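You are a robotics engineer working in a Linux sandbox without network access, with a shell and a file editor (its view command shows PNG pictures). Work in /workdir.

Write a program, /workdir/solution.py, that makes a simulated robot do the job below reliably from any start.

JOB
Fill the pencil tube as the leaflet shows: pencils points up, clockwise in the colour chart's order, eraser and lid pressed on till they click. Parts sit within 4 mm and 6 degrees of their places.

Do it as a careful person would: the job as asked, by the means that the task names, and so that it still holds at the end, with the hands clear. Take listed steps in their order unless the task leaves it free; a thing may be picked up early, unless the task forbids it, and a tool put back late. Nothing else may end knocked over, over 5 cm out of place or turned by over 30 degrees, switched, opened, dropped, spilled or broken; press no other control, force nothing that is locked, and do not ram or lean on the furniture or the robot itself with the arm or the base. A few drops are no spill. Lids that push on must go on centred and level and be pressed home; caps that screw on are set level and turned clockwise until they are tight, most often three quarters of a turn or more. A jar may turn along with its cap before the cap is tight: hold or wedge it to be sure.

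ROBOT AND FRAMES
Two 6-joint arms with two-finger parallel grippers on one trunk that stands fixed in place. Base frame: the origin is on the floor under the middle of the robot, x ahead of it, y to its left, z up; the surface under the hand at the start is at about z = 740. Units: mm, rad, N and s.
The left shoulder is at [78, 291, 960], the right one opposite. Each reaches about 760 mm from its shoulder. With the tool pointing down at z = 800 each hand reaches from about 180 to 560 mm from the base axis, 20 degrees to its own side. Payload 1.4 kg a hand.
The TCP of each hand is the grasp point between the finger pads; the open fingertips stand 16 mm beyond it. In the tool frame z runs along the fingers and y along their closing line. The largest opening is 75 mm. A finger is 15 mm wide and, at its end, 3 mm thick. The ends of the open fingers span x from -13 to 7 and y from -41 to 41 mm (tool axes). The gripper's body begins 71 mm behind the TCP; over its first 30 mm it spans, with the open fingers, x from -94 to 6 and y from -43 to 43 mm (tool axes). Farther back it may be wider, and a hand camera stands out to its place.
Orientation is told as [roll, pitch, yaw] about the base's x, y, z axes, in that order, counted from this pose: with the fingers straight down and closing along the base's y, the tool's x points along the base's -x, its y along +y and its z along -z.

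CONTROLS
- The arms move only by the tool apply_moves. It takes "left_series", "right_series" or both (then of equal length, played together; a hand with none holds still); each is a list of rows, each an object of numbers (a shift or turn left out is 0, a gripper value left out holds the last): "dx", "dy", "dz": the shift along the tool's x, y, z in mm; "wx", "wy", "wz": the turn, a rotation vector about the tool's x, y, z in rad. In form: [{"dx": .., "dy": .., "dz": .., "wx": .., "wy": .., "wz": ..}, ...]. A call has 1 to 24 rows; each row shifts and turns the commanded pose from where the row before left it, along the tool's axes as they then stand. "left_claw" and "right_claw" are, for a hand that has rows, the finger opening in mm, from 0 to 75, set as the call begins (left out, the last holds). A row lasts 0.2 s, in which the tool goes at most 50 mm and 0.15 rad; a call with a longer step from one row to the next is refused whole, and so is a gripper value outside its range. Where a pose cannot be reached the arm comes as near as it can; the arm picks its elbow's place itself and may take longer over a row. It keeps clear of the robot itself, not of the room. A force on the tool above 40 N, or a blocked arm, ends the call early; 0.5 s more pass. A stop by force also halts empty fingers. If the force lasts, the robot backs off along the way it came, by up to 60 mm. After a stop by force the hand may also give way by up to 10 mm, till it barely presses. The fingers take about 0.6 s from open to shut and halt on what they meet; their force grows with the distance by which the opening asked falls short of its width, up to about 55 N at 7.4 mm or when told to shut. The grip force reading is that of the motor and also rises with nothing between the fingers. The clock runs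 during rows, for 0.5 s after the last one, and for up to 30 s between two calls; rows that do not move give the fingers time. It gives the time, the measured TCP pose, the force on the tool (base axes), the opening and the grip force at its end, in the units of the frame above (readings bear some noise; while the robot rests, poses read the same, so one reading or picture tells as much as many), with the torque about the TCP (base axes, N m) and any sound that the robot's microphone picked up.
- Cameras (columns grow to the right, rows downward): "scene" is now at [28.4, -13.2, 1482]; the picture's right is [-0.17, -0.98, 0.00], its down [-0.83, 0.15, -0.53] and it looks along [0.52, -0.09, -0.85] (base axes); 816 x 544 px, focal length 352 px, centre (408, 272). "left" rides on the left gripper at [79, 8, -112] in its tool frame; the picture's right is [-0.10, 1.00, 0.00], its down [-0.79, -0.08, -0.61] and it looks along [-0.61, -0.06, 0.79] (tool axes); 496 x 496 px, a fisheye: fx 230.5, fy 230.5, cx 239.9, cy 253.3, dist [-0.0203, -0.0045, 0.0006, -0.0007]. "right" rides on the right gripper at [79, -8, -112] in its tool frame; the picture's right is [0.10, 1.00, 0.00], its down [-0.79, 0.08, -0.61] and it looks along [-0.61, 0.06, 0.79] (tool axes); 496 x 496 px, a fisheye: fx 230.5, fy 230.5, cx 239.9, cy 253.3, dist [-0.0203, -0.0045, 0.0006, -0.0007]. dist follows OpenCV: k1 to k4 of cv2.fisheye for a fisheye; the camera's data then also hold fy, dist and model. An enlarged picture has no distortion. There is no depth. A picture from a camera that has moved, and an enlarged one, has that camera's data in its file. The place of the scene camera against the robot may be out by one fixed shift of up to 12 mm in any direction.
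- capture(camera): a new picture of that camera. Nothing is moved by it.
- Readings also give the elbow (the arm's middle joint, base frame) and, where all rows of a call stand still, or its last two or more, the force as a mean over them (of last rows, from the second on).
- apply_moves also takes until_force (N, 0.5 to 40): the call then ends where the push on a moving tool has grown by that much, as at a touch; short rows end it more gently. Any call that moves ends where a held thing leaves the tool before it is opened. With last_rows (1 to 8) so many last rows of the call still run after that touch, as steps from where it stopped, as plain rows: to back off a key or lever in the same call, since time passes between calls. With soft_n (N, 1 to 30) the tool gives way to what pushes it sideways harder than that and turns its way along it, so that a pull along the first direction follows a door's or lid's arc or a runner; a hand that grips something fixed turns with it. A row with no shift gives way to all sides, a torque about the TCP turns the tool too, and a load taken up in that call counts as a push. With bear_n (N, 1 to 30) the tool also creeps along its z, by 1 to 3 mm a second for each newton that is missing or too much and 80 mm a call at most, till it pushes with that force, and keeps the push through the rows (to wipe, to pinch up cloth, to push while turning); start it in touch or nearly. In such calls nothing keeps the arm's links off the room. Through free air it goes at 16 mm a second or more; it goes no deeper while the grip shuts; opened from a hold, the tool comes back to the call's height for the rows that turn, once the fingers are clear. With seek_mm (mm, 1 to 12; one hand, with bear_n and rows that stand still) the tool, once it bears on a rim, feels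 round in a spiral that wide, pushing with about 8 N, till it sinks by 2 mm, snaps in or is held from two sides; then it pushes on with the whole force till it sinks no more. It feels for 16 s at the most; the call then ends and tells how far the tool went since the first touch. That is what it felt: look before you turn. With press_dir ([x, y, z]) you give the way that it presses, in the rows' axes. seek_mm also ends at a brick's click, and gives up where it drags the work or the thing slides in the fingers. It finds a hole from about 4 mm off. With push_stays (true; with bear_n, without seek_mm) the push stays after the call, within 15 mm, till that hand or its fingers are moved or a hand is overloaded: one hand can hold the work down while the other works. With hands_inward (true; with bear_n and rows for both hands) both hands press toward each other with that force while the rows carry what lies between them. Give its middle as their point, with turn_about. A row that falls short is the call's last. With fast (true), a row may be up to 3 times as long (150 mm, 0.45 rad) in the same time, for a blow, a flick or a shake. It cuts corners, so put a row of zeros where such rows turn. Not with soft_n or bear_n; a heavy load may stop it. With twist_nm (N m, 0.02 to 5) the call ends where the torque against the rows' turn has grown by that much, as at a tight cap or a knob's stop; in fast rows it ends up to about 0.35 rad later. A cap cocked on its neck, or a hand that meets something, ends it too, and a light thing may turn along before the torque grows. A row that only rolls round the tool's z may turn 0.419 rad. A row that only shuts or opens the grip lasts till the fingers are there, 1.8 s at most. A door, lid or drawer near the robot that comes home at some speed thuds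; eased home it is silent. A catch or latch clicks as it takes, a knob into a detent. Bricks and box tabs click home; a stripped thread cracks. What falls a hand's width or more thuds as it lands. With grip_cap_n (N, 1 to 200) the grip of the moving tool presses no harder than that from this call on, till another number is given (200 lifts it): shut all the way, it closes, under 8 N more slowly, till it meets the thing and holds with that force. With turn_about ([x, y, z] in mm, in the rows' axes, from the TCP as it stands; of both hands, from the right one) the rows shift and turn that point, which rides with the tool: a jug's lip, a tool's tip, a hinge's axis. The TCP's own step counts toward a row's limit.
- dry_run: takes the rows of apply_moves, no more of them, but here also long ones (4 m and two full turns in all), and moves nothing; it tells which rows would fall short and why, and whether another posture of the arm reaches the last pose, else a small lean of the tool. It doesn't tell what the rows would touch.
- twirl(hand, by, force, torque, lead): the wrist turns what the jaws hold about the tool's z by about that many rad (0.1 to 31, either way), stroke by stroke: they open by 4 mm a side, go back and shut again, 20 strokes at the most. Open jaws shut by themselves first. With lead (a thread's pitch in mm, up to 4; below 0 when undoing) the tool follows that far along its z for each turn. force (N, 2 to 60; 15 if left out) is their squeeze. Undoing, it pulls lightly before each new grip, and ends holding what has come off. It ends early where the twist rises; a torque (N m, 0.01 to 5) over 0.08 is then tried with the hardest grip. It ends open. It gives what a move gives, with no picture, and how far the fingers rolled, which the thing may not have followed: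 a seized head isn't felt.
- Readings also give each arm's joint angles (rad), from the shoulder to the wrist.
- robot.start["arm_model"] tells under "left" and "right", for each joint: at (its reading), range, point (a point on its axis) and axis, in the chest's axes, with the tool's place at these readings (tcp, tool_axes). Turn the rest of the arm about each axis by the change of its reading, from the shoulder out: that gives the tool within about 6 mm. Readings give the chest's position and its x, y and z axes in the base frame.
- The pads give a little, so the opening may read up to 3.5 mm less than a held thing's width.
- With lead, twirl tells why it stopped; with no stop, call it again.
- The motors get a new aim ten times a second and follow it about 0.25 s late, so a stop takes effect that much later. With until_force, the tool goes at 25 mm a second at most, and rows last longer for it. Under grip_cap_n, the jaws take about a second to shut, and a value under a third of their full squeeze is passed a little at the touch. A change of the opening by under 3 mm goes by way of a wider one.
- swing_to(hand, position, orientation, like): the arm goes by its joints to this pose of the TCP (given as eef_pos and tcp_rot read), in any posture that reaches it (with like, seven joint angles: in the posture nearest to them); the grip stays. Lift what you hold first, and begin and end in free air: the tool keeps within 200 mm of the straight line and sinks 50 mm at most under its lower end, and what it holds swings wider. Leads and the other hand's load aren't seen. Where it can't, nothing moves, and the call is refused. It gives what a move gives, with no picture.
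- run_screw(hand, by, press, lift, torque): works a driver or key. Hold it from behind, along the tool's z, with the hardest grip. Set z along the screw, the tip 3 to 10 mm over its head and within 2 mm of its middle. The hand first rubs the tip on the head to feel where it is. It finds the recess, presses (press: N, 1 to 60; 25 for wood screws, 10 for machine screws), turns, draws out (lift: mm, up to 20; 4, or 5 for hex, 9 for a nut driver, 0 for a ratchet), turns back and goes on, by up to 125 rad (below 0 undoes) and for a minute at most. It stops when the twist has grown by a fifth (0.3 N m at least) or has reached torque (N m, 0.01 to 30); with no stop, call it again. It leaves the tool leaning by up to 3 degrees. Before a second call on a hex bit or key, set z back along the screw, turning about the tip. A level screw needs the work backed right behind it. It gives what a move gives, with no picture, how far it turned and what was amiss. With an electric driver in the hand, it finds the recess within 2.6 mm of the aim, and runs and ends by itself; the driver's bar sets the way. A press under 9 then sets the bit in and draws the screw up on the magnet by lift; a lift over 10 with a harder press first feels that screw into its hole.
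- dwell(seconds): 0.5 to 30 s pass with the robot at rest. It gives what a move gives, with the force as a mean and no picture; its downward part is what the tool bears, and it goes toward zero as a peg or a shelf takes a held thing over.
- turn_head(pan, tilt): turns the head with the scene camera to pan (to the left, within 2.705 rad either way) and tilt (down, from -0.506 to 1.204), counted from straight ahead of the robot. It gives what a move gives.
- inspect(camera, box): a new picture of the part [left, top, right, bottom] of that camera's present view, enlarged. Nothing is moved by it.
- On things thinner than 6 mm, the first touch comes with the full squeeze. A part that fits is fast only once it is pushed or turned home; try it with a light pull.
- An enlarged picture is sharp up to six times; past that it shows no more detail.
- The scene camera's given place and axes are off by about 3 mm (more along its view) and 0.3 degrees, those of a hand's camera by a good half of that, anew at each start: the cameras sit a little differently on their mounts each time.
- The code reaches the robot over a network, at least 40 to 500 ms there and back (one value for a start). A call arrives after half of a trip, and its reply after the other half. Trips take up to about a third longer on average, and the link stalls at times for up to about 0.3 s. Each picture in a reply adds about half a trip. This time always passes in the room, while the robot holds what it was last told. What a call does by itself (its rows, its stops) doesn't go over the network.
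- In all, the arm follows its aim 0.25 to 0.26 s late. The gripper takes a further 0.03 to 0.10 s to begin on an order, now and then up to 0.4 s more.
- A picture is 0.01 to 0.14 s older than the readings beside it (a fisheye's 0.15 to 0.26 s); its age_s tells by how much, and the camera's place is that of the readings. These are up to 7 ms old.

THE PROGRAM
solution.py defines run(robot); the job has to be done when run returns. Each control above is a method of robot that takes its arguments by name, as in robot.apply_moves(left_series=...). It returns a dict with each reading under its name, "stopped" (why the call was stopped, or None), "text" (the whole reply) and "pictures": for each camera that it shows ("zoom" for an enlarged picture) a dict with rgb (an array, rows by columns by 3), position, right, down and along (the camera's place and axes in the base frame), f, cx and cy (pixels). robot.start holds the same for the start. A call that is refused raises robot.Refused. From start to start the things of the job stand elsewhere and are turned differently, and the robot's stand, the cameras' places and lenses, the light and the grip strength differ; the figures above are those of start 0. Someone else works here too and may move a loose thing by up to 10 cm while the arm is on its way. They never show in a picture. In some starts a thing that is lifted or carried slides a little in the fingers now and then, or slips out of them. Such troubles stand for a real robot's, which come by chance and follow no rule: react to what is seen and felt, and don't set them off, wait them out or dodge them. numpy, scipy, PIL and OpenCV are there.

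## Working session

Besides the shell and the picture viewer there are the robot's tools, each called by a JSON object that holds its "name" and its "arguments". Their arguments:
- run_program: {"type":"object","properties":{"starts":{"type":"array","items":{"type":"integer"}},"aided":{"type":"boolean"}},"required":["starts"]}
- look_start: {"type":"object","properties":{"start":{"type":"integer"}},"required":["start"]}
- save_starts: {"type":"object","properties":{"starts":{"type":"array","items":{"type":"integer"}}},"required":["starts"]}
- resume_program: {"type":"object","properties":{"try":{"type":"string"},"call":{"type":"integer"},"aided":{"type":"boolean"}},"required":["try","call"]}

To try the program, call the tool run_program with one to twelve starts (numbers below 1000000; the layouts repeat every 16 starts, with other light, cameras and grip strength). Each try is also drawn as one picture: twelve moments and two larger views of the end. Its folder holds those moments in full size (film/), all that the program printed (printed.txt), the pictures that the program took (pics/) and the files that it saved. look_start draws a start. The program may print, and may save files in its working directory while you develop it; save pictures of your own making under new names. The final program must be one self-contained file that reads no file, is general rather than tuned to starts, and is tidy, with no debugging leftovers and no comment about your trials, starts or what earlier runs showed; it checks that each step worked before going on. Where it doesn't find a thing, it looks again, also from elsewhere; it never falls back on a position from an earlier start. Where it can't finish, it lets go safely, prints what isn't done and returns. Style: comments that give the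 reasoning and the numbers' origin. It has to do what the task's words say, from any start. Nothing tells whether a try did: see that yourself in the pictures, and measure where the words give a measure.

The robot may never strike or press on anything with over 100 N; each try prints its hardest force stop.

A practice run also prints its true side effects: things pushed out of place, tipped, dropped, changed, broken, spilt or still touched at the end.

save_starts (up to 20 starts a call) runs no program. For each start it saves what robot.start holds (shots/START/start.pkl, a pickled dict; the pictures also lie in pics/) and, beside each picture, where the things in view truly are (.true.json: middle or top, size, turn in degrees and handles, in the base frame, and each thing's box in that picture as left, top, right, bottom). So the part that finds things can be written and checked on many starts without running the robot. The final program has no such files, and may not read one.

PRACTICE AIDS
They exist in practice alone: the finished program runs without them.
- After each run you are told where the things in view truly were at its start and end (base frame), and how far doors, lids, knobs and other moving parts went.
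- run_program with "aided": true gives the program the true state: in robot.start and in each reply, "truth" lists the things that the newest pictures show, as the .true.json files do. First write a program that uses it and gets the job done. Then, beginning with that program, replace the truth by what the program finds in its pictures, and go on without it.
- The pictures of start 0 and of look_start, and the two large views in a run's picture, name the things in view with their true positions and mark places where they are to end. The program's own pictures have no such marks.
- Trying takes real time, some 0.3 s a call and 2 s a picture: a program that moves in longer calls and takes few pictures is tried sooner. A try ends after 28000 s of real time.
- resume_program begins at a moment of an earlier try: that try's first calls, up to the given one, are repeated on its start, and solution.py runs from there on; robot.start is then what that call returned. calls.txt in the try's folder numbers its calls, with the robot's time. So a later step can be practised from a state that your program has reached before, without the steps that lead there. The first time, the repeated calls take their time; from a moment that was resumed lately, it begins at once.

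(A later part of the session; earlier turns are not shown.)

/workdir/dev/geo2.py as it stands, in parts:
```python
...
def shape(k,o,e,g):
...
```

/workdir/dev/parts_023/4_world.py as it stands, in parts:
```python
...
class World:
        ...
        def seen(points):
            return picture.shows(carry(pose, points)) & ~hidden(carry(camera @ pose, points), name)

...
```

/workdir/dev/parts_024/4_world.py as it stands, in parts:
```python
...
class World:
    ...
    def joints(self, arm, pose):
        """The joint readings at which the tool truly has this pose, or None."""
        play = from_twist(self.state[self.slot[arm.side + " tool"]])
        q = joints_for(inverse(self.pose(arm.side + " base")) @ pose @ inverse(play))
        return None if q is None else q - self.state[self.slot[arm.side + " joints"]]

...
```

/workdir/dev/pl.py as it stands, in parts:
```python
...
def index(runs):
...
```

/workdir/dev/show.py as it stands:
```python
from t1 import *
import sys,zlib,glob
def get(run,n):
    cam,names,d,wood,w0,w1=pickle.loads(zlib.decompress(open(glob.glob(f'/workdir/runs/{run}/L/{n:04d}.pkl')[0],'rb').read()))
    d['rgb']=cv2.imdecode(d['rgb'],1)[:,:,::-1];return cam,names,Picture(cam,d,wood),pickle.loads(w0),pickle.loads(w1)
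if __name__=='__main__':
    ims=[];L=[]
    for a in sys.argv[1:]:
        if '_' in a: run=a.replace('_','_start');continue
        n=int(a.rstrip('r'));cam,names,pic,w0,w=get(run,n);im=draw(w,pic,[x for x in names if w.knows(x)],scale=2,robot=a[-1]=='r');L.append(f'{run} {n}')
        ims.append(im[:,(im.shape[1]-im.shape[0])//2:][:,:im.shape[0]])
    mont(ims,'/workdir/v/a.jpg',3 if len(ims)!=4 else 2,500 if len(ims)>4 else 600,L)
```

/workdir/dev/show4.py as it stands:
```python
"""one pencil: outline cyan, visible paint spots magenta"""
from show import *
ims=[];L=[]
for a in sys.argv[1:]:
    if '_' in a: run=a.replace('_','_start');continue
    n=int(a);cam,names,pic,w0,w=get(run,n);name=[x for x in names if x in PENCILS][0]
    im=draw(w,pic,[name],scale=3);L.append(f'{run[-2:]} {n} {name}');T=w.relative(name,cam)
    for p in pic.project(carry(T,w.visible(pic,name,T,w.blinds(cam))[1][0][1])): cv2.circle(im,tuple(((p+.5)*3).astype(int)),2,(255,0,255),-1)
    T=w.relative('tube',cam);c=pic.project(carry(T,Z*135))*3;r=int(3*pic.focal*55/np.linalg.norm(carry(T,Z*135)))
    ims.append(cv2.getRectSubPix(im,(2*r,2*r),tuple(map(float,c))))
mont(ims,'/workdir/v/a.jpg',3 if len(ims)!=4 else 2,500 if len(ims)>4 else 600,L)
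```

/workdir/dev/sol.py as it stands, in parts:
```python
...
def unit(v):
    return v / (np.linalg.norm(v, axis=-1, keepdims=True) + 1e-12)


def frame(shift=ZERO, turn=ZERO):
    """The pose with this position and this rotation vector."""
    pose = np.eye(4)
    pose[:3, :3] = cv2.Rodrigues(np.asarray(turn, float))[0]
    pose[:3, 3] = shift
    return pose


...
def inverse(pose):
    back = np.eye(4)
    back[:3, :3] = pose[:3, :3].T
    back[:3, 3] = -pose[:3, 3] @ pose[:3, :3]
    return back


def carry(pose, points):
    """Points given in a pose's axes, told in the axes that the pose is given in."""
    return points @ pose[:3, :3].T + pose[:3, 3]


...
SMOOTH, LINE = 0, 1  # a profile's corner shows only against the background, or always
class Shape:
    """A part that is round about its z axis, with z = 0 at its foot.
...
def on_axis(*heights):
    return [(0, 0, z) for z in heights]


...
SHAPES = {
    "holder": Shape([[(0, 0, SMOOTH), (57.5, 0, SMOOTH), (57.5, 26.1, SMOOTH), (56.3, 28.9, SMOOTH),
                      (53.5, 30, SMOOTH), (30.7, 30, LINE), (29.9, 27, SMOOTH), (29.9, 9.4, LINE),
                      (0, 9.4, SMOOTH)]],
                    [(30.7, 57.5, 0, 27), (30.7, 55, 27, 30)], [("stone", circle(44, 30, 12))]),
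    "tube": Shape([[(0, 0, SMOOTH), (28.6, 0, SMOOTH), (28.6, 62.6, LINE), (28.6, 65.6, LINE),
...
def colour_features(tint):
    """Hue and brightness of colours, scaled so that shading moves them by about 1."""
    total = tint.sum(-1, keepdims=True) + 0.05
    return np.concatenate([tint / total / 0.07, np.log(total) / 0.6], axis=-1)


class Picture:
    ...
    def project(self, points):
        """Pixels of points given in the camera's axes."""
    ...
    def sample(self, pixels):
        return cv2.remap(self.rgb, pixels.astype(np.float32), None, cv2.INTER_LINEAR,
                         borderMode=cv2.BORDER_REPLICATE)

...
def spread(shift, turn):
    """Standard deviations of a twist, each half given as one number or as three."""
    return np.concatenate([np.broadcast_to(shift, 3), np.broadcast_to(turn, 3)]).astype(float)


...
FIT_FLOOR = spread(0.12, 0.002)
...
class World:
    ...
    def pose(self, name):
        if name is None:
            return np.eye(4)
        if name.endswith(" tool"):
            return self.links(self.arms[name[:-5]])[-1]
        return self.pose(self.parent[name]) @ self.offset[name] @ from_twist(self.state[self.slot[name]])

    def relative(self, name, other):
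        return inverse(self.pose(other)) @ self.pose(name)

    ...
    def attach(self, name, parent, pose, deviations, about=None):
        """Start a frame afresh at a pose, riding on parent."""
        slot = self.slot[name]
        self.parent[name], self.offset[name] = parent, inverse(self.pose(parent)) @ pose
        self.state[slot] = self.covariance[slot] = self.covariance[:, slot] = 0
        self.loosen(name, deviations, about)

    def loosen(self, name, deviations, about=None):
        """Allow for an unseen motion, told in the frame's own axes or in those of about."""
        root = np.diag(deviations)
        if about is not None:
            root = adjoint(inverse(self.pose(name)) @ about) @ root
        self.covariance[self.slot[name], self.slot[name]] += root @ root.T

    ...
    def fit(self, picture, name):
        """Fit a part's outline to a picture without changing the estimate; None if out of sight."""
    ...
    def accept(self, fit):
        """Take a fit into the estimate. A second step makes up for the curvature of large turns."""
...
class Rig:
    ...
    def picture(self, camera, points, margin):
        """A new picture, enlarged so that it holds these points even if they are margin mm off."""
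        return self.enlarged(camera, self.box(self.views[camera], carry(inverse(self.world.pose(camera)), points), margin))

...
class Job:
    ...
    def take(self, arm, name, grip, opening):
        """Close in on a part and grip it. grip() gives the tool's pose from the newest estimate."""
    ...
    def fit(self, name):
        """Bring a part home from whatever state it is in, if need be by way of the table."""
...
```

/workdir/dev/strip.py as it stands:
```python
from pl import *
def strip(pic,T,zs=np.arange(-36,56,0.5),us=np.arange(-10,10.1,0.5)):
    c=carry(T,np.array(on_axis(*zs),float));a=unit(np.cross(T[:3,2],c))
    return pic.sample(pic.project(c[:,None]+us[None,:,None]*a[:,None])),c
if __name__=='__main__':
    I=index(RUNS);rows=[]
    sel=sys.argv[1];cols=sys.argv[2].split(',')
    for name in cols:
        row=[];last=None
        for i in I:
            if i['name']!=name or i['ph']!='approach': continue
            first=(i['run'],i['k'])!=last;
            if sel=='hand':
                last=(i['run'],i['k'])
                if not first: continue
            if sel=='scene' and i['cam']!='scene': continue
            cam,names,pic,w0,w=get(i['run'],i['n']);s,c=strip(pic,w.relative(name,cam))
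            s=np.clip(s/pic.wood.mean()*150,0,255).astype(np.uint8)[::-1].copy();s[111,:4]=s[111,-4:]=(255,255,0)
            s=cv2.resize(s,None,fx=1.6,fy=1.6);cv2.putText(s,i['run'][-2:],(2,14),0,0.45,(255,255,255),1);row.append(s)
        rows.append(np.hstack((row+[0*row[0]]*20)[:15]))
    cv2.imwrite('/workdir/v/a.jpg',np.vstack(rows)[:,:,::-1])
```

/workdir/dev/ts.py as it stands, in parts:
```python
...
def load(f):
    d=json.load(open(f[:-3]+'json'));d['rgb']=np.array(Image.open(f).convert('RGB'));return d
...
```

View /workdir/v/a.jpg

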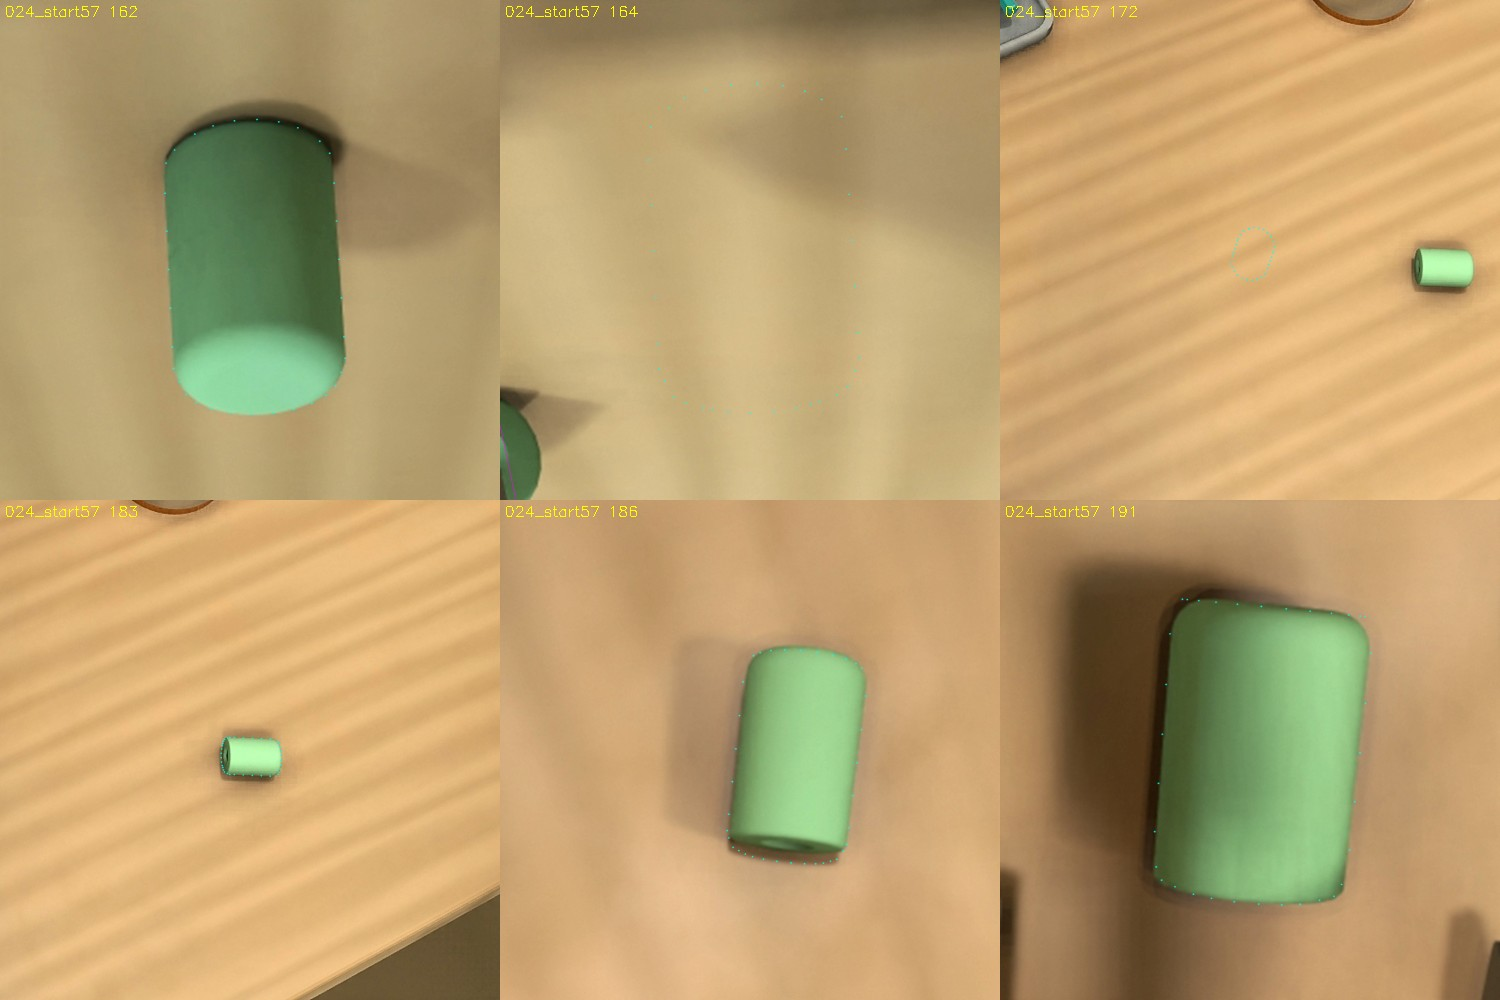

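```bash
cd /workdir/dev; cat > er.py <<'EOF'
from show import *
import sol,copy
def test(run,ns):
    for n in ns:
        cam,names,pic,w0,w=get(run,n);r=[]
        for flip in(np.eye(4),frame(Z*24,X*np.pi)):
            v=copy.deepcopy(w);v.attach('eraser',None,w.pose('eraser')@flip,spread(1.5,.03));f=v.fit(pic,'eraser');r.append(f'{f.quality:.2f}/{f.count}')
        print(n,cam,*r)
test('024_start57',(183,186,189,191,193))
SHAPES['eraser']=Shape([[(2.6,1.5,SMOOTH),(3.8,0,LINE),(7.7,0,SMOOTH),(8.5,0.8,SMOOTH),(8.5,21.5,SMOOTH),(7.8,23.3,SMOOTH),(6.0,24,SMOOTH),(0,24,SMOOTH)]],[(0,8.5,0,22),(0,7,22,24)],[("rubber",on_axis(2,7,12,17,22))])
test('024_start57',(183,186,189,191,193))
EOF
python er.py; cd ../runs; seg(){ awk -v a=$2 -v b=$3 '$1+0>=a && $1+0<=b' $1/log.txt | cut -c1-165; }; seg 024_start57 789 811 | grep -v CONFIRM | head -30; grep -h "does not show the" 02[1-4]_start*/log.txt | cut -c1-90
```

```text
183 scene 0.91/36 0.96/34
186 right 0.76/36 0.79/34
189 right 0.75/32 0.89/34
191 right 0.83/34 0.97/32
193 right 0.66/36 0.86/34
183 scene 0.91/36 0.89/48
186 right 0.76/36 0.83/50
189 right 0.75/32 0.90/40
191 right 0.72/48 0.97/32
193 right 0.68/50 0.86/34
789  sr 2.0 -2.5 -0.3 0.9 > -0.8 -0.9 -0.9 r 1 6 6 
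789 PRINT eraser: the eraser does not go home on the insert
789 == recover
790 CLAW right (0, 40) w16.1 grip 39.0 F[ 5.3  4.4 -2.1] 
792  sr 8.0 0.0 0.0 19.6 > 1.5 0.9 4.8 r 5 -6 3 
794 TRAVEL right t=1354.0 to [ 254.  -528.1 1048.2] room 0.74 w16.1 
796 LOOK scene f1874 holder:q0.89/94 d0.1  T[  2 -13   0]
796 == set_down
797 LOOK right f1504 eraser:q0.90/20 d0.3 | [-691.3 -358.9  255.4] lean [  65 -571] sd [133.3  55.6  92.3] T[-9 -4  5]
799 TRAVEL right t=1393.4 to [264.3   2.1 806.7] room 0.68 w16.1 
800  sr 2.0 2.0 -0.7 -18.4 > 0.8 -0.7 2.7 r 7 11 -4 
801  sr 2.0 2.8 -1.4 -15.7 > 1.2 0.6 0.9 r 9 0 -8 
802  sr 1.5 1.2 0.6 -4.0 > 1.1 0.1 1.5 r 10 2 -8 F -2 -2 2 push 0 z -15.5 
803  sr 1.5 1.1 0.1 -4.0 > 0.2 -1.1 0.6 r 6 5 -9 F -2 -2 2 push 0 z -20.1 
804  sr 1.5 0.2 -1.1 -4.0 > -0.4 -1.2 -2.7 r 5 7 -9 F -2 -3 4 push 0 z -21.4 
805  sr 1.5 -0.4 -1.2 -4.0 > -0.2 -1.7 -4.0 r 5 7 -9 F -3 -2 5 push 0 z -21.4 
807 CLAW right (40,) w40.0 grip 0.0 F[ 0.4 -0.1  0.7] 
808  sr 8.0 9.9 -4.2 22.3 > -1.9 -2.2 -4.1 r -9 7 6 
809  sr 8.0 8.0 -6.4 18.2 > 0.9 -1.1 -0.3 r -5 2 4 
810 TRAVEL right t=1415.7 to [ 254.5 -531.5 1048.5] room 0.74 w40.0 
811 PRINT Not fitted: eraser, red, orange, yellow, green, teal, blue, purple, pink, brown, black, lid
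33 PRINT tube: the right camera does not show the tube where it was
133 PRINT insert: the right camera does not show the insert where it was
35 PRINT tube: the right camera does not show the tube where it was
32 PRINT tube: the right camera does not show the tube where it was
32 PRINT tube: the right camera does not show the tube where it was
164 PRINT eraser: the left camera does not show the eraser where it was
```

```bash
cd /workdir/runs; seg(){ awk -v a=$2 -v b=$3 '$1+0>=a && $1+0<=b' $1/log.txt | cut -c1-165; }; seg 024_start45 668 708; seg 024_start45 757 775; seg 024_start53 531 548
```

```text
670  sr 2.0 -2.5 -0.9 5.9 > 0.4 -0.1 -0.8 r -2 2 19 
671 LOOK right f473 blue:q0.74/22 d7.6 insert:q0.55/31 d0.4 tube:q0.61/19 d0.8 | [ -1.6 -22.1  86.7] lean [-23  39] sd [0.6 1.1 1. ] T[-3 -1 -4]
672 LOOK scene f2152 blue:q0.42/22 d3.3 insert:q0.77/40 d0.1 tube:q0.82/119 d0.1 | [ -1.6 -22.   86.7] lean [-24  41] sd [0.6 1.1 1. ] T[-3 -1 -4]
673 LOOK right f230 blue:hid insert:q0.56/36 d0.2 tube:q0.52/21 d0.2 | [ -1.1 -21.9  86.8] lean [-22  41] sd [3.5 6.2 2.5] T[-3 -1 -4]
674 LOOK scene f2152 blue:q1.00/25 d8.3 insert:q0.78/40 d0.1 tube:q0.82/119 d0.1 | [ -5.6 -14.7  86.4] lean [2 0] sd [1.2 0.5 2.5] T[ 0  1 -3]
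675  sr 0.6 3.0 0.4 -4.1 > 0.9 -0.6 0.4 r 2 2 17 
676  sr 0.6 0.9 -0.6 0.4 > 0.1 0.8 -0.1 r 4 3 24 
677  sr 0.6 0.1 0.8 -0.1 > -1.1 0.4 -1.1 r -0 4 27 
678  sr 0.6 -1.1 0.4 -1.1 > -0.3 -0.7 0.3 r -3 -0 30 
679  sr 0.6 -0.3 -0.7 0.3 > 1.0 0.5 1.8 r -2 -6 32 
680  sr 0.6 1.0 0.5 1.8 > 0.6 0.1 1.2 r -2 -5 32 
680 == sink 0.693161726344218
681  sr 0.6 0.6 0.2 -4.0 > -0.5 -0.2 -2.8 r -3 -2 32 F -6 -1 1 push 0 z 79.8 
682  sr 0.6 -0.5 -0.2 -2.0 > -1.0 -0.4 -2.2 r -4 -1 33 F -3 -1 2 push 0 z 80.0 
683  sr 0.6 -1.0 -0.4 -2.0 > -0.9 -0.9 -1.3 r -2 -1 30 F 2 1 3 push 2 z 79.3 
684  sr 0.6 -0.9 -0.9 -2.0 > -1.5 -1.3 -1.9 r -1 2 30 F 3 -0 4 push 2 z 79.2 
685 LOOK right f230 blue:hid insert:q0.68/36 d0.8 tube:q0.63/22 d0.7 | [ -6.5 -18.8  78.9] lean [-1  5] sd [1.7 2.2 2.6] T[ 1  0 -2]
686  sr 0.6 -1.2 0.6 -2.0 > -3.3 -0.8 0.8 r -6 11 31 F -5 -1 6 push 5 z 76.2 
687  sr 0.6 -3.3 -0.8 -4.4 > -4.8 -0.5 -6.4 r -3 20 22 F -2 -0 3 push 0 z 78.1 
688  sr 0.6 -4.8 -0.5 -2.0 > -4.9 -0.2 -3.0 r -2 21 21 F 2 0 2 push 2 z 79.1 
689 LOOK right f474 blue:q0.73/21 d10.6 insert:q0.54/39 d2.7 tube:q0.41/21 d2.8 | [ -0.3 -26.6  85.9] lean [-21  73] sd [1.  2.  1.8] T[-1 -4 -9]
692  sr 2.0 -8.2 -7.2 -1.4 > -5.0 -0.7 -5.6 r 1 19 6 
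693  sr 2.0 -5.0 -0.7 -5.6 > -2.2 -1.1 -1.7 r 2 9 5 
694  sr 2.0 -2.2 -1.1 -1.7 > -2.6 -0.1 -1.9 r 2 9 7 
695  sr 2.0 -2.6 -0.1 -1.9 > -2.3 -1.0 -2.2 r 2 9 5 
696  sr 2.0 -2.3 -1.0 -2.2 > -2.1 -0.1 -2.1 r 3 7 7 
697  sr 2.0 -2.1 -0.1 -2.1 > -1.5 -0.7 -2.2 r 3 6 6 
698 LOOK right f444 blue:hid insert:q0.75/42 d1.0 tube:q0.70/25 d1.4 | [ -6.8 -22.2  86.6] lean [ 0 -2] sd [1.2 2.3 1.8] T[-3 -3 -8]
699 LOOK scene f2144 blue:q1.00/25 d10.0 insert:q0.70/42 d0.7 tube:q0.81/117 d0.5 | [-10.8 -15.2  91.4] lean [ 31 -48] sd [0.5 0.5 1.1] T[  0   0 -13]
700  sr 0.6 1.5 5.5 -9.1 > -7.3 0.4 -10.8 r 2 33 34 
701  sr 0.6 -7.3 0.4 -10.8 > -5.8 -0.2 -8.7 r -1 24 35 
702  sr 0.6 -5.8 -0.2 -8.7 > -5.5 -0.5 -8.3 r -2 23 36 
703  sr 0.6 -5.5 -0.5 -8.3 > -5.7 -0.6 -8.0 r -2 23 36 
704  sr 0.6 -5.7 -0.6 -8.0 > -6.0 -0.4 -7.8 r -1 21 36 
705  sr 0.6 -6.0 -0.4 -7.8 > -6.6 -1.3 -8.3 r -9 23 39 
705 PRINT blue: the right hand was held up
705 == recover
706 CLAW right (0, 20) w5.9 grip 21.8 F[ 1.9 -0.2  4.4] 
708  sr 8.0 0.0 0.0 38.6 > 2.0 -0.5 8.8 r 5 -23 0 
757 TRAVEL right t=1140.0 to [ 255.6 -536.8 1051.5] room 0.74 w19.1 
760 LOOK scene f2152 blue:q1.00/28 d0.3 insert:q0.78/33 d0.0 | [ -5.6 -17.4   2.5] lean [4 3] sd [0.5 0.6 0.5] T[ 0  1 -1]
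760 == fit purple
761 LOOK scene f2152 purple:q0.77/80 d2.4  T[ 1 -1  0]
761 == take purple 19
762 TRAVEL left t=1149.1 to [437.   27.8 857.1] room 1.04 w19.6 
763 LOOK left f818 purple:q0.80/80 d1.7  T[ 1 -1  0]
764  sl 6.0 21.0 2.1 -34.4 > -0.5 0.2 9.4 r 6 -3 -1 
765  sl 6.0 -0.5 0.2 9.4 > 1.9 -2.9 4.0 r -7 -10 0 
766 LOOK left f893 purple:q0.78/80 d1.4  T[ 1 -1  0]
767  sl 2.5 15.7 -1.9 -30.6 > 1.9 1.1 4.1 r -2 -4 2 
768  sl 2.5 1.9 1.1 4.1 > 0.4 1.6 2.4 r -2 2 2 
769 LOOK left f952 purple:q0.91/78 d1.5  T[ 1 -1 -1]
770 STOPPED stopped in row 3 (left hand): the force on the tool passed its limit at 40 N (the readings are from after the stop); the commanded pose is now the measur
772  sl 1.8 9.2 1.0 -19.6 > 3.4 3.6 -1.7 r -1 2 2  [stops so far: 1, the hardest at 40 N]
772 PRINT purple: the left arm was stopped: stopped in row 3 (left hand): the force on the tool passed its limit at 40 N (the readings are from after the stop); the 
772 == recover
774 CLAW left (31.6,) w31.3 grip 0.1 F[-0.1 -0.9 -0.6]  [stops so far: 1, the hardest at 40 N]
775  sl 8.0 -8.6 0.1 23.2 > -1.4 -1.0 -1.4 r 15 -9 12  [stops so far: 1, the hardest at 40 N]
532 LOOK scene f2253 teal:q0.91/25 d0.4 insert:q0.87/40 d0.6 | [ 15.  -10.8   1.9] lean [0 6] sd [0.6 0.6 0.7] T[ 5  2 -1]
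532 == fit blue
533 LOOK scene f2253 blue:q0.89/80 d0.7  T[3 1 0]
533 == take blue 19
535 TRAVEL left t=743.5 to [439.7 121.  862.4] room 1.13 w19.1 
536 LOOK left f769 blue:q0.89/80 d0.9  T[3 1 0]
537  sl 6.0 13.5 1.4 -41.2 > 3.2 -0.5 12.0 r -4 -17 0 
538  sl 6.0 3.2 -0.5 12.0 > 1.1 -0.0 0.7 r 1 2 4 
539 LOOK left f885 blue:q0.92/80 d1.9  T[3 1 0]
540  sl 2.5 14.8 1.3 -34.0 > 4.4 -2.6 6.2 r -4 -16 -1 
541  sl 2.5 4.4 -2.6 6.2 > 0.0 0.1 2.9 r 6 5 1 
542  sl 2.5 0.0 0.1 2.9 > 1.8 0.1 2.1 r 3 -1 2 
543 LOOK left f972 blue:q0.87/78 d2.6  T[3 1 0]
544 STOPPED stopped in row 3 (left hand): the force on the tool passed its limit at 40 N (the readings are from after the stop); the commanded pose is now the measur
546  sl 1.8 9.9 -2.6 -20.2 > 2.9 -1.1 -2.3 r -6 -0 -6  [stops so far: 1, the hardest at 40 N]
546 PRINT blue: the left arm was stopped: stopped in row 3 (left hand): the force on the tool passed its limit at 40 N (the readings are from after the stop); the co
546 == recover
548 CLAW left (31.1,) w31.0 grip 0.1 F[-1.6  0.5  0.3]  [stops so far: 1, the hardest at 40 N]
```

```bash
cd /workdir/runs; python - <<'EOF'
import glob,re,numpy as np,json
np.set_printoptions(precision=1,suppress=True,linewidth=200)
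R={}
for d in sorted(glob.glob('02[34]_start*')):
    ph='';name=''
    for l in open(d+'/log.txt'):
        w=l.split()
        if len(w)>2 and w[1]=='==':
            if w[2]=='take': ph='ho' if ph=='hand_over' else 'take';name=w[3]
            else: ph=w[2]
        if ph=='take' and name not in('tube','insert','eraser','lid') and len(w)>9 and w[1] in('sl','sr') and float(w[5])<-12:
            R.setdefault(w[2],[]).append((d[-2:],int(w[0]),float(w[5]),float(w[9])))
for k,v in R.items():
    a=np.array([x[2:] for x in v]);print(k,len(a),'step',a[:,0].mean().round(),'over',np.percentile(a[:,1],[2,10,50,90,98,100]))
print([x for x in R['1.8'] if x[3]>2.5])
for d,ns in(('024_start45',(764,765,767,768,772)),('024_start53',(537,538,540,541,542,546))):
    for l in open(d+'/joints.jsonl'):
        j=json.loads(l)
        if j['n']+1 in ns or j['n']+3==ns[-1]:
            f=lambda v:(np.array(v)[:4]*1e3).round().astype(int)
            print(j['n']+1,j['rows'],'dq',f(np.subtract(j['q1'],j['q0'])),'lead0',f(np.subtract(j['a0'],j['q0'])),'lead1',f(np.subtract(j['a1'],j['q1'])),'up',f(j['up']),'dn',f(j['dn']))
EOF
cd ../dev; python show4.py 024_45 671 689; cp ../v/a.jpg ../v/b.jpg; python es3.py 024_45 671 689
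```

```text
6.0 411 step -23.0 over [-3.5 -1.9  0.8  4.6 11.  15. ]
2.5 241 step -34.0 over [-4.3 -2.2  0.2  3.1  4.9  6.2]
1.8 246 step -23.0 over [-14.1  -2.5  -0.4   1.    2.2   4.9]
[('39', 475, -18.9, 4.9), ('52', 550, -23.7, 3.3), ('52', 804, -24.6, 2.9), ('43', 496, -25.6, 3.4)]
765 3 dq [  36  119    0 -139] lead0 [ -1  25 -32  -9] lead1 [  3  23  -8 -17] up [ 8 47 19 20] dn [ 6 23 15 39]
768 3 dq [ 14 104 -23 -95] lead0 [  2 -24 -20  15] lead1 [  7  20 -19 -16] up [ 5 30 19 18] dn [ 6 24 18 23]
538 4 dq [  17  141   27 -160] lead0 [ -1  15  11 -23] lead1 [  9  22   5 -17] up [ 9 48 16 21] dn [ 6 21 11 35]
541 3 dq [ 21 125 -17 -96] lead0 [  4 -20   2  18] lead1 [  5  21 -19 -20] up [ 9 30  9 22] dn [ 6 20 11 23]
542 1 dq [ -1  -3   0 -20] lead0 [  5  21 -19 -20] lead1 [  4 -26 -13 -11] up [ 6 24  9 22] dn [ 6 20 16 21]
```

View /workdir/v/b.jpg

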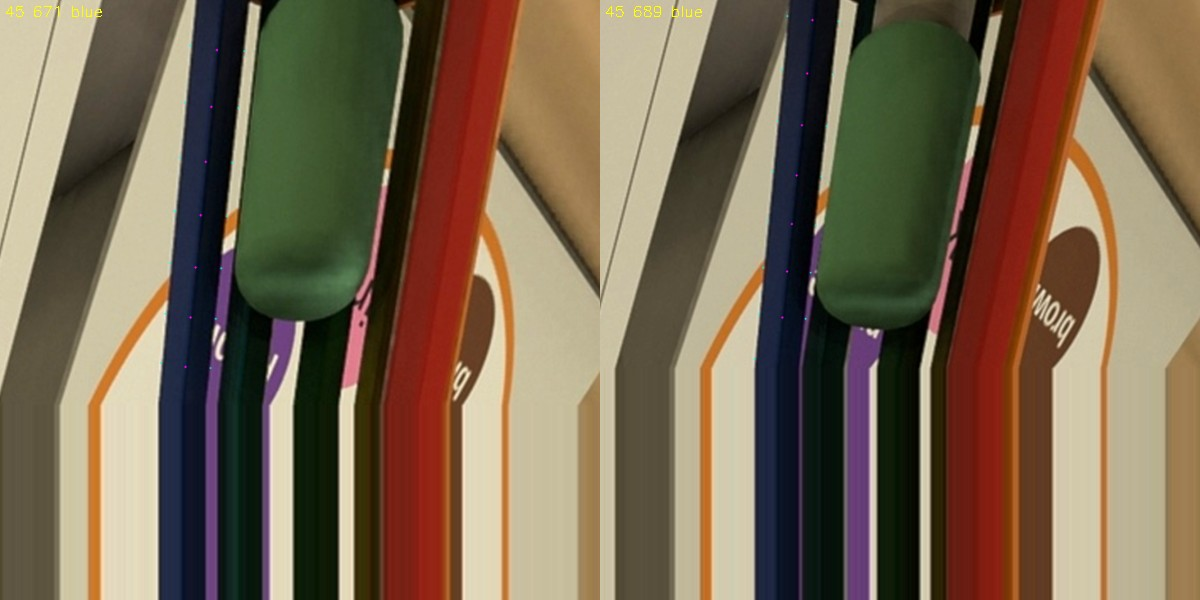

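```bash
cd /workdir/dev; cp ../v/a.jpg ../v/b.jpg; python show.py 024_45 671 689 698; python - <<'EOF'
import cv2,numpy as np
a=cv2.imread('/workdir/v/a.jpg');b=cv2.imread('/workdir/v/b.jpg')[:,:220];b=cv2.resize(b,None,fx=a.shape[0]/b.shape[0],fy=a.shape[0]/b.shape[0])
cv2.imwrite('/workdir/v/a.jpg',np.hstack([a,b]))
EOF
cd ../runs;  seg(){ awk -v a=$2 -v b=$3 '$1+0>=a && $1+0<=b' $1/log.txt | cut -c1-165; }; seg 024_start45 636 670
```

```text
636 TRAVEL left t=984.7 to [ 242.5  540.  1058.1] room 0.74 w30.4 
637 == approach 0.693161726344218
638 TRAVEL right t=990.3 to [ 640.6 -159.4 1106.9] room 0.79 w5.9 
639 LOOK right f216 blue:q0.96/52 d3.0 | [ -2.5 -19.  202.6] lean [-12  -7] sd [2.9 4.2 3.2] T[-1  3  0]
640 LOOK scene f2098 blue:q1.00/26 d0.4 insert:q0.83/49 d0.0 tube:q0.89/115 d0.1 | [ -2.5 -18.5 202.7] lean [ -4 -18] sd [2.5 0.8 1.9] T[-2  1  0]
641  sr 1.5 -0.3 -3.2 -10.8 > 2.8 -1.7 5.8 r -0 -22 10 
642  sr 1.5 2.8 -1.7 5.8 > -2.3 1.0 -2.4 r 6 8 21 
643  sr 1.5 -2.3 1.0 -2.4 > 2.9 1.1 6.3 r 5 -13 22 
644  sr 1.5 2.9 1.1 6.3 > 0.3 -1.0 -2.3 r -1 7 24 
645  sr 1.5 0.3 -1.0 -2.3 > -0.6 0.2 -1.1 r -1 7 28 
646 LOOK right f544 blue:q0.95/24 d1.3 insert:hid tube:hid | [ -6.9 -19.4 192.3] lean [2 8] sd [2.7 2.1 2.1] T[-2  1  2]
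647 LOOK right f417 blue:q0.93/28 d2.6 insert:hid tube:hid | [ -6.4 -21.2 190.6] lean [-1 15] sd [2.9 2.9 2.3] T[-3  0  3]
648 LOOK scene f2144 blue:q1.00/26 d2.4 insert:q0.77/43 d0.1 tube:q0.85/116 d0.0 | [ -8.6 -21.  191.5] lean [4 9] sd [2.4 0.9 2. ] T[-4  2  3]
649  sr 2.5 -0.6 0.6 -19.5 > 2.5 0.5 4.2 r 3 -7 34 
650  sr 2.5 -0.0 0.7 -18.5 > -0.9 0.7 -0.1 r 7 -1 29 
651  sr 2.5 -0.3 1.0 -18.5 > -0.4 -0.5 -1.8 r 2 4 31 
652  sr 2.5 -0.5 0.7 -19.4 > -0.7 0.5 -6.8 r 1 10 30 
653  sr 2.5 -0.6 0.6 -13.1 > -0.5 -0.9 -1.4 r 2 -2 22 
654  sr 2.5 -1.1 -0.3 -14.5 > 1.6 -0.2 1.0 r 1 2 20 
655 LOOK right f506 blue:q0.77/17 d1.9 insert:q0.79/23 d2.2 tube:q0.49/10 d2.4 | [ -3.5 -16.6  94.3] lean [-5 10] sd [0.8 1.6 1.5] T[-2 -1  1]
656  sr 1.5 1.5 -2.1 -7.5 > -1.4 -0.8 -3.3 r -6 11 27 
657  sr 1.5 -1.4 -0.8 -3.3 > 0.4 -0.5 -2.0 r -4 6 26 
658  sr 1.5 0.4 -0.5 -2.0 > 0.9 -0.1 -1.5 r -1 3 26 
658 == insert 0.693161726344218
659 LOOK right f487 blue:q0.83/24 d1.8 insert:q0.84/35 d0.4 tube:q0.71/16 d0.5 | [ -6.3 -15.8  88. ] lean [ 5 -4] sd [0.8 1.6 1.4] T[-2 -2  2]
660 LOOK scene f2144 blue:q0.96/29 d4.2 insert:q0.76/46 d0.0 tube:q0.83/119 d0.0 | [ -8.1 -13.1  90.6] lean [ 7 -6] sd [0.4 0.4 0.5] T[0 0 0]
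661  sr 0.6 4.3 3.1 -8.3 > 2.6 0.5 3.2 r 4 -10 12 
662  sr 0.6 2.6 0.5 3.2 > 2.0 0.4 2.3 r 3 -8 12 
663  sr 0.6 2.0 0.4 2.3 > 0.3 0.4 0.5 r 2 -1 12 
663 == sink 0.693161726344218
664  sr 0.6 0.3 0.5 -4.0 > -1.6 -0.8 -0.9 r 0 1 9 F -4 -1 1 push 0 z 78.7 
665  sr 0.6 -1.6 -0.8 -5.0 > -4.2 -1.3 -5.3 r 0 13 8 F 1 0 2 push 0 z 78.9 
666  sr 0.6 -4.2 -1.3 -2.0 > -2.6 -1.2 -2.3 r 2 10 4 F 5 1 1 push 2 z 79.3 
667 LOOK right f496 blue:hid insert:q0.84/42 d0.4 tube:q0.72/22 d1.6 | [ -5.3 -20.1  78.7] lean [5 7] sd [1.2 2.1 1. ] T[ 0  1 -1]
670  sr 2.0 -2.5 -0.9 5.9 > 0.4 -0.1 -0.8 r -2 2 19 
```

View /workdir/v/a.jpg

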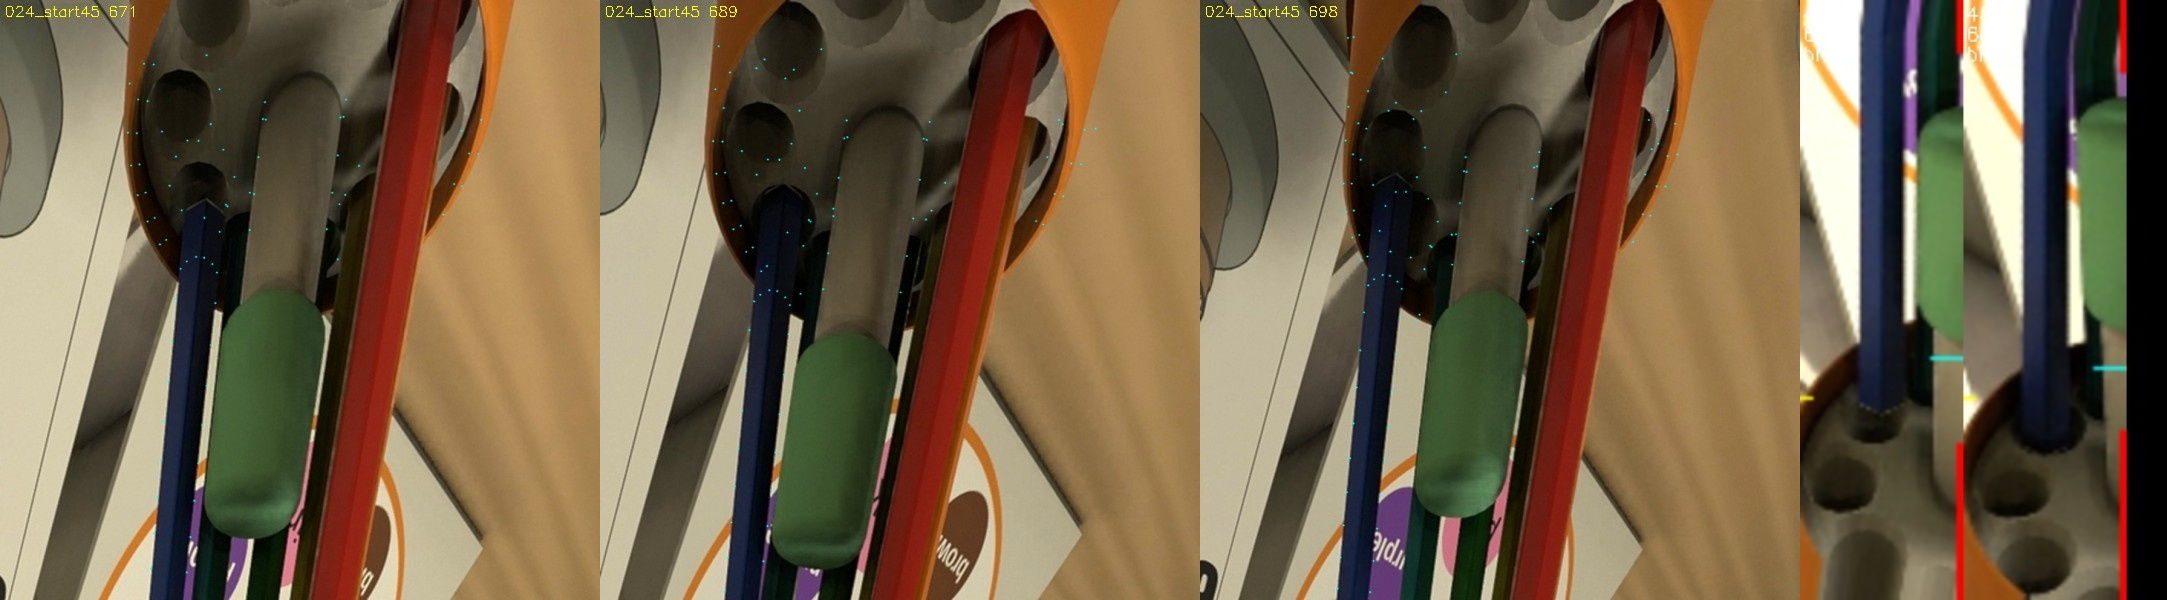

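```bash
cd /workdir/dev; cat > vt.py <<'EOF'
from show import *
import sol
np.set_printoptions(precision=1,suppress=True,linewidth=220)
def pf(picture,pose,seen):
    eye, heights = inverse(pose)[:3, 3], np.arange(-20, 60, 2.)
    aside = unit(np.cross(Z, eye))
    lines = np.outer(heights, Z) + np.outer((-2, 0, 2, -6.5, 6.5), aside)[:, None]
    plain = np.all([seen(line + 7 * unit(eye)) for line in lines[:3]], axis=0);body=plain&(heights>10)
    rgb=picture.sample(picture.project(carry(pose, lines)))
    colours = colour_features(rgb / picture.wood)
    own = np.median(colours[:3, body], axis=1, keepdims=True)
    d=np.linalg.norm(colours[:3]-own,axis=-1)
    for k in range(4,26): print(heights[k],int(plain[k]),d[:,k],rgb[0,k].round(),rgb[1,k].round(),rgb[2,k].round(),np.linalg.norm(colours[3:,k]-own[1],axis=-1))
sol.pencil_foot=pf
cam,names,pic,w0,w=get('024_start45',671);w0.fit(pic,names[0]);print(pic.wood)
EOF
python vt.py
```

```text
-12.0 0 [4.6 4.7 5.1] [40. 38. 26.] [47. 43. 31.] [22. 19. 10.] [5.1 6. ]
-10.0 0 [4.6 4.7 4.4] [39. 37. 25.] [41. 39. 27.] [33. 29. 18.] [5.1 5.7]
-8.0 1 [4.7 4.7 4.1] [36. 34. 22.] [37. 37. 25.] [37. 33. 22.] [4.5 5.6]
-6.0 1 [4.1 5.5 6.3] [35. 34. 25.] [8. 7. 5.] [6. 5. 2.] [5.1 5.1]
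-4.0 1 [6.  6.2 4.7] [15. 12.  5.] [9. 8. 4.] [18. 15.  9.] [4.3 5.2]
-2.0 1 [5.4 3.8 5.8] [17. 14.  7.] [10. 10. 10.] [16. 13.  6.] [4.5 5.8]
0.0 1 [1.2 1.5 1.4] [ 8.  9. 13.] [ 4.  7. 14.] [ 9. 13. 24.] [7.8 5.8]
2.0 1 [1.3 1.4 1.2] [ 9. 10. 14.] [ 4.  7. 16.] [11. 15. 27.] [4.9 8.4]
4.0 1 [1.3 1.2 1.1] [ 9. 10. 14.] [ 6.  9. 17.] [12. 16. 28.] [4.9 9.3]
6.0 1 [1.  1.6 0.8] [ 9. 10. 15.] [ 5.  7. 19.] [15. 19. 31.] [3.8 7. ]
8.0 1 [1.4 0.9 0.6] [10. 11. 15.] [ 7. 11. 20.] [19. 23. 34.] [4.1 4.5]
10.0 1 [1.1 0.6 0.5] [ 9. 10. 15.] [ 8. 12. 23.] [21. 23. 36.] [3.  4.5]
12.0 1 [0.7 0.7 0.2] [ 9. 12. 19.] [ 7. 14. 24.] [23. 26. 41.] [4.4 4.5]
14.0 1 [0.6 0.6 0.4] [ 7. 10. 15.] [ 8. 13. 24.] [22. 28. 40.] [5.  4.5]
16.0 1 [0.8 0.3 0.1] [ 7.  9. 14.] [ 9. 16. 28.] [25. 28. 44.] [5.  4.6]
18.0 1 [1.  0.5 0.1] [ 7.  8. 12.] [11. 15. 27.] [26. 29. 46.] [5.  4.7]
20.0 1 [1.6 0.4 0.1] [ 6. 10. 11.] [11. 15. 29.] [26. 29. 46.] [4.9 4.8]
22.0 1 [0.9 0.3 0.1] [ 7.  8. 12.] [10. 16. 29.] [26. 29. 46.] [5.  4.8]
24.0 1 [0.8 0.3 0.3] [ 7.  8. 13.] [10. 15. 28.] [28. 31. 46.] [5.  4.8]
26.0 1 [0.3 0.1 0.1] [ 4.  7. 12.] [11. 17. 32.] [27. 30. 47.] [5.  4.8]
28.0 1 [0.6 0.3 0.2] [ 3.  8. 12.] [ 9. 16. 32.] [25. 31. 47.] [5.  4.8]
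30.0 1 [0.3 0.1 0.3] [ 4.  7. 12.] [12. 18. 34.] [26. 32. 46.] [5.1 4.8]
[122.5  98.1  62.9]
```

```bash
cd /workdir/dev; cat > fs.py <<'EOF'
"""record the scans of all in-hand pencil looks of a run, for tuning the end test"""
from pl import *
import sol,glob
runs=sorted(os.path.basename(d) for d in glob.glob('/workdir/runs/024_start*'))[int(sys.argv[1])::2]
I=index(runs);out=[];cur={}
class Stop(Exception): pass
def pf(picture,pose,seen):
    eye, heights = inverse(pose)[:3, 3], np.arange(-40, 60, 0.5)
    aside = unit(np.cross(Z, eye))
    lines = np.outer(heights, Z) + np.outer((-2, 0, 2, -6.5, 6.5), aside)[:, None]
    plain = np.all([seen(line + 7 * unit(eye)) for line in lines[:3]], axis=0)
    colours = colour_features(picture.sample(picture.project(carry(pose, lines))) / picture.wood)
    # height on this line at which the estimate from before the look has its foot
    px=picture.project(carry(pose,lines[1]));p0=picture.project(cur['start'][:3,3])
    out.append({**cur['i'],'plain':plain,'colours':colours,'exp':0.4 - 2.4 * abs(eye[2]) / np.hypot(*eye[:2]),'prior':heights[np.linalg.norm(px-p0,axis=1).argmin()]});raise Stop
sol.pencil_foot=pf
for i in I:
    if i['ph'] not in('approach','insert','sink'): continue
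    cam,names,pic,w0,w=get(i['run'],i['n']);name=i['name']
    if cam=='scene' and w0.pose(name)[2,3]<940: continue
    for b in names[:0:-1]:
        w0.loosen(b,FIT_FLOOR/2);g=w0.fit(pic,b)
        if g and g.quality>.5: w0.accept(g)
    cur.update(i={**i,'z':w0.pose(name)[2,3]},start=w0.relative(name,cam))
    with suppress(Stop): w0.fit(pic,name)
pickle.dump(out,open(f'/tmp/fs{sys.argv[1]}.pkl','wb'))
EOF
export OMP_NUM_THREADS=1; python fs.py 0 & python fs.py 1; wait; cat > /tmp/g.py <<'EOF'
import pickle,numpy as np
from scipy.ndimage import binary_erosion
O=sum((pickle.load(open(f'/tmp/fs{k}.pkl','rb')) for k in(0,1)),[]);heights=np.arange(-40,60,.5)
def scan(o):
    plain=binary_erosion(o['plain'],iterations=6);body=plain&(heights>10);colours=o['colours']
    if body.sum()<16: return None
    own = np.median(colours[:3, body], axis=1, keepdims=True)
    votes = np.clip(2 - np.median(np.linalg.norm(colours[:3] - own, axis=-1), axis=0) / 0.45, -1, 1)
    alike = np.linalg.norm(colours[3:] - own[1], axis=-1).max(0) < 0.9
    sums = np.cumsum(votes * plain * ~(alike & (votes > 0)))
    if np.ptp(heights[sums < sums.min() + 5]) > 12: return None
    e=sums.argmin();f=lambda k:colours[:3].take(e+np.array(k),1,mode='clip').mean(1)
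    return heights[e]-o['exp']-o['prior'],np.median(np.linalg.norm(f(range(2,7))-f(range(-6,-1)),axis=-1))
for key in((False,True),(True,True),(False,False)):
    A=[(o,scan(o)) for o in O if (o['cam']=='scene',o['z']>940)==key];B=[a for a in A if a[1]]
    print(key,len(A),len(B),'off',np.percentile([a[1][0] for a in B],[2,10,50,90,98]).round(1),'step',np.percentile([a[1][1] for a in B],[2,5,10,50]).round(1))
    for o,(d,s) in B:
        if abs(d)>4.5 or s<1: print('  ',o['run'][-2:],o['n'],o['name'],o['ph'],f'off {d:.1f} step {s:.1f}',o['E'])
EOF
python /tmp/g.py
```

```text
Traceback (most recent call last):
  File "/workdir/dev/fs.py", line 4, in <module>
    runs=sorted(os.path.basename(d) for d in glob.glob('/workdir/runs/024_start*'))[int(sys.argv[1])::2]
         ~~~~~~^^^^^^^^^^^^^^^^^^^^^^^^^^^^^^^^^^^^^^^^^^^^^^^^^^^^^^^^^^^^^^^^^^^^
  File "/workdir/dev/fs.py", line 4, in <genexpr>
    runs=sorted(os.path.basename(d) for d in glob.glob('/workdir/runs/024_start*'))[int(sys.argv[1])::2]
                ^^
NameError: name 'os' is not defined. Did you forget to import 'os'?
Traceback (most recent call last):
  File "/workdir/dev/fs.py", line 4, in <module>
    runs=sorted(os.path.basename(d) for d in glob.glob('/workdir/runs/024_start*'))[int(sys.argv[1])::2]
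         ~~~~~~^^^^^^^^^^^^^^^^^^^^^^^^^^^^^^^^^^^^^^^^^^^^^^^^^^^^^^^^^^^^^^^^^^^^
  File "/workdir/dev/fs.py", line 4, in <genexpr>
    runs=sorted(os.path.basename(d) for d in glob.glob('/workdir/runs/024_start*'))[int(sys.argv[1])::2]
                ^^
NameError: name 'os' is not defined. Did you forget to import 'os'?
Traceback (most recent call last):
  File "/tmp/g.py", line 3, in <module>
    O=sum((pickle.load(open(f'/tmp/fs{k}.pkl','rb')) for k in(0,1)),[]);heights=np.arange(-40,60,.5)
  File "/tmp/g.py", line 3, in <genexpr>
    O=sum((pickle.load(open(f'/tmp/fs{k}.pkl','rb')) for k in(0,1)),[]);heights=np.arange(-40,60,.5)
                       ~~~~^^^^^^^^^^^^^^^^^^^^^^^^
FileNotFoundError: [Errno 2] No such file or directory: '/tmp/fs0.pkl'
```

```bash
cd /workdir/dev; sed -i 's/^import sol,glob/import sol,glob,os/' fs.py; export OMP_NUM_THREADS=1; python fs.py 0 & python fs.py 1; wait; python /tmp/g.py
```

```text
(False, True) 268 264 off [-2.5 -1.2  0.   1.4  3.1] step [0.9 1.3 1.4 2.8]
   32 880 black approach off 3.5 step 0.2 [ 1.  2. -1.]
   36 196 red approach off 14.0 step 0.1 [ 0.  0. -1.]
   43 824 brown approach off 1.8 step 0.7 [2. 1. 0.]
   50 207 red approach off 3.1 step 0.1 [-4. -2.  2.]
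   53 391 green approach off -0.9 step 0.6 [-2.  0.  1.]
   45 717 blue approach off -15.2 step 3.2 [ 3.  5. -5.]
   55 536 teal approach off 13.9 step 2.1 [ 0. -2.  0.]
   55 863 brown approach off 0.6 step 0.9 [-1.  0.  1.]
   55 864 brown approach off -0.0 step 0.9 [-2.  0.  1.]
   55 934 black approach off 1.7 step 0.9 [ 1. -4.  1.]
(True, True) 157 156 off [-1.8 -0.8  0.7  2.2  3.2] step [1.4 1.5 1.8 3.3]
   60 821 black approach off 5.5 step 0.7 [-3.  0. -3.]
(False, False) 273 138 off [-1.9 -0.9  0.1 25.6 32.3] step [0.3 0.4 0.6 2.3]
   36 210 red insert off 6.1 step 0.4 [ 0.  0. -1.]
   36 691 purple sink off 27.6 step 0.8 [1. 1. 0.]
   36 762 pink sink off 27.7 step 0.7 [1. 1. 0.]
   36 843 brown sink off 30.5 step 0.8 [1. 1. 0.]
   43 201 red approach off 3.6 step 0.4 [ 2.  1. -1.]
   43 204 red insert off 7.1 step 0.5 [ 1.  1. -2.]
   43 213 red sink off 32.6 step 0.5 [ 1.  1. -4.]
   43 692 purple sink off 26.6 step 0.7 [2. 1. 0.]
   43 903 black insert off 10.9 step 0.3 [2. 1. 0.]
   43 911 black sink off 30.0 step 1.2 [3. 2. 0.]
   50 919 black sink off 30.6 step 0.9 [0. 1. 2.]
   53 203 red insert off 5.1 step 0.4 [-2. -1.  1.]
   53 861 brown sink off 31.6 step 0.9 [-4.  0.  0.]
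   53 950 black approach off -0.3 step 0.7 [0. 1. 2.]
   53 952 black insert off -0.3 step 0.5 [-1.  1.  2.]
   40 210 red approach off -0.4 step 0.8 [ 0. -1.  0.]
   45 655 blue approach off 6.1 step 0.2 [-1. -2.  2.]
   45 671 blue sink off 7.6 step 0.4 [-2. -2. -3.]
   45 685 blue sink off 7.9 step 1.0 [ 2. -1. -1.]
   45 689 blue sink off 12.0 step 0.6 [ 0. -5. -8.]
   45 747 blue sink off 25.9 step 0.7 [ 0. -2.  2.]
   45 1121 black sink off 32.2 step 1.0 [ 1.  0. -1.]
   51 652 purple sink off 6.5 step 0.6 [ 1. -2.  0.]
   55 213 red insert off 5.1 step 0.3 [-1. -1.  0.]
   55 225 red sink off 32.6 step 0.9 [ 0. -1.  0.]
   55 740 purple sink off 29.6 step 0.7 [ 1. -2. -1.]
   55 814 pink sink off 23.6 step 0.5 [ 0. -1. -1.]
   55 884 brown sink off 33.8 step 2.2 [2. 0. 0.]
   55 960 black sink off 25.5 step 1.6 [ 0. -1.  1.]
   60 226 red insert off -0.5 step 0.2 [-1. -1.  0.]
   60 235 red sink off 27.5 step 0.8 [ 0.  0. -2.]
   60 757 brown approach off 2.0 step 0.9 [1. 0. 1.]
```

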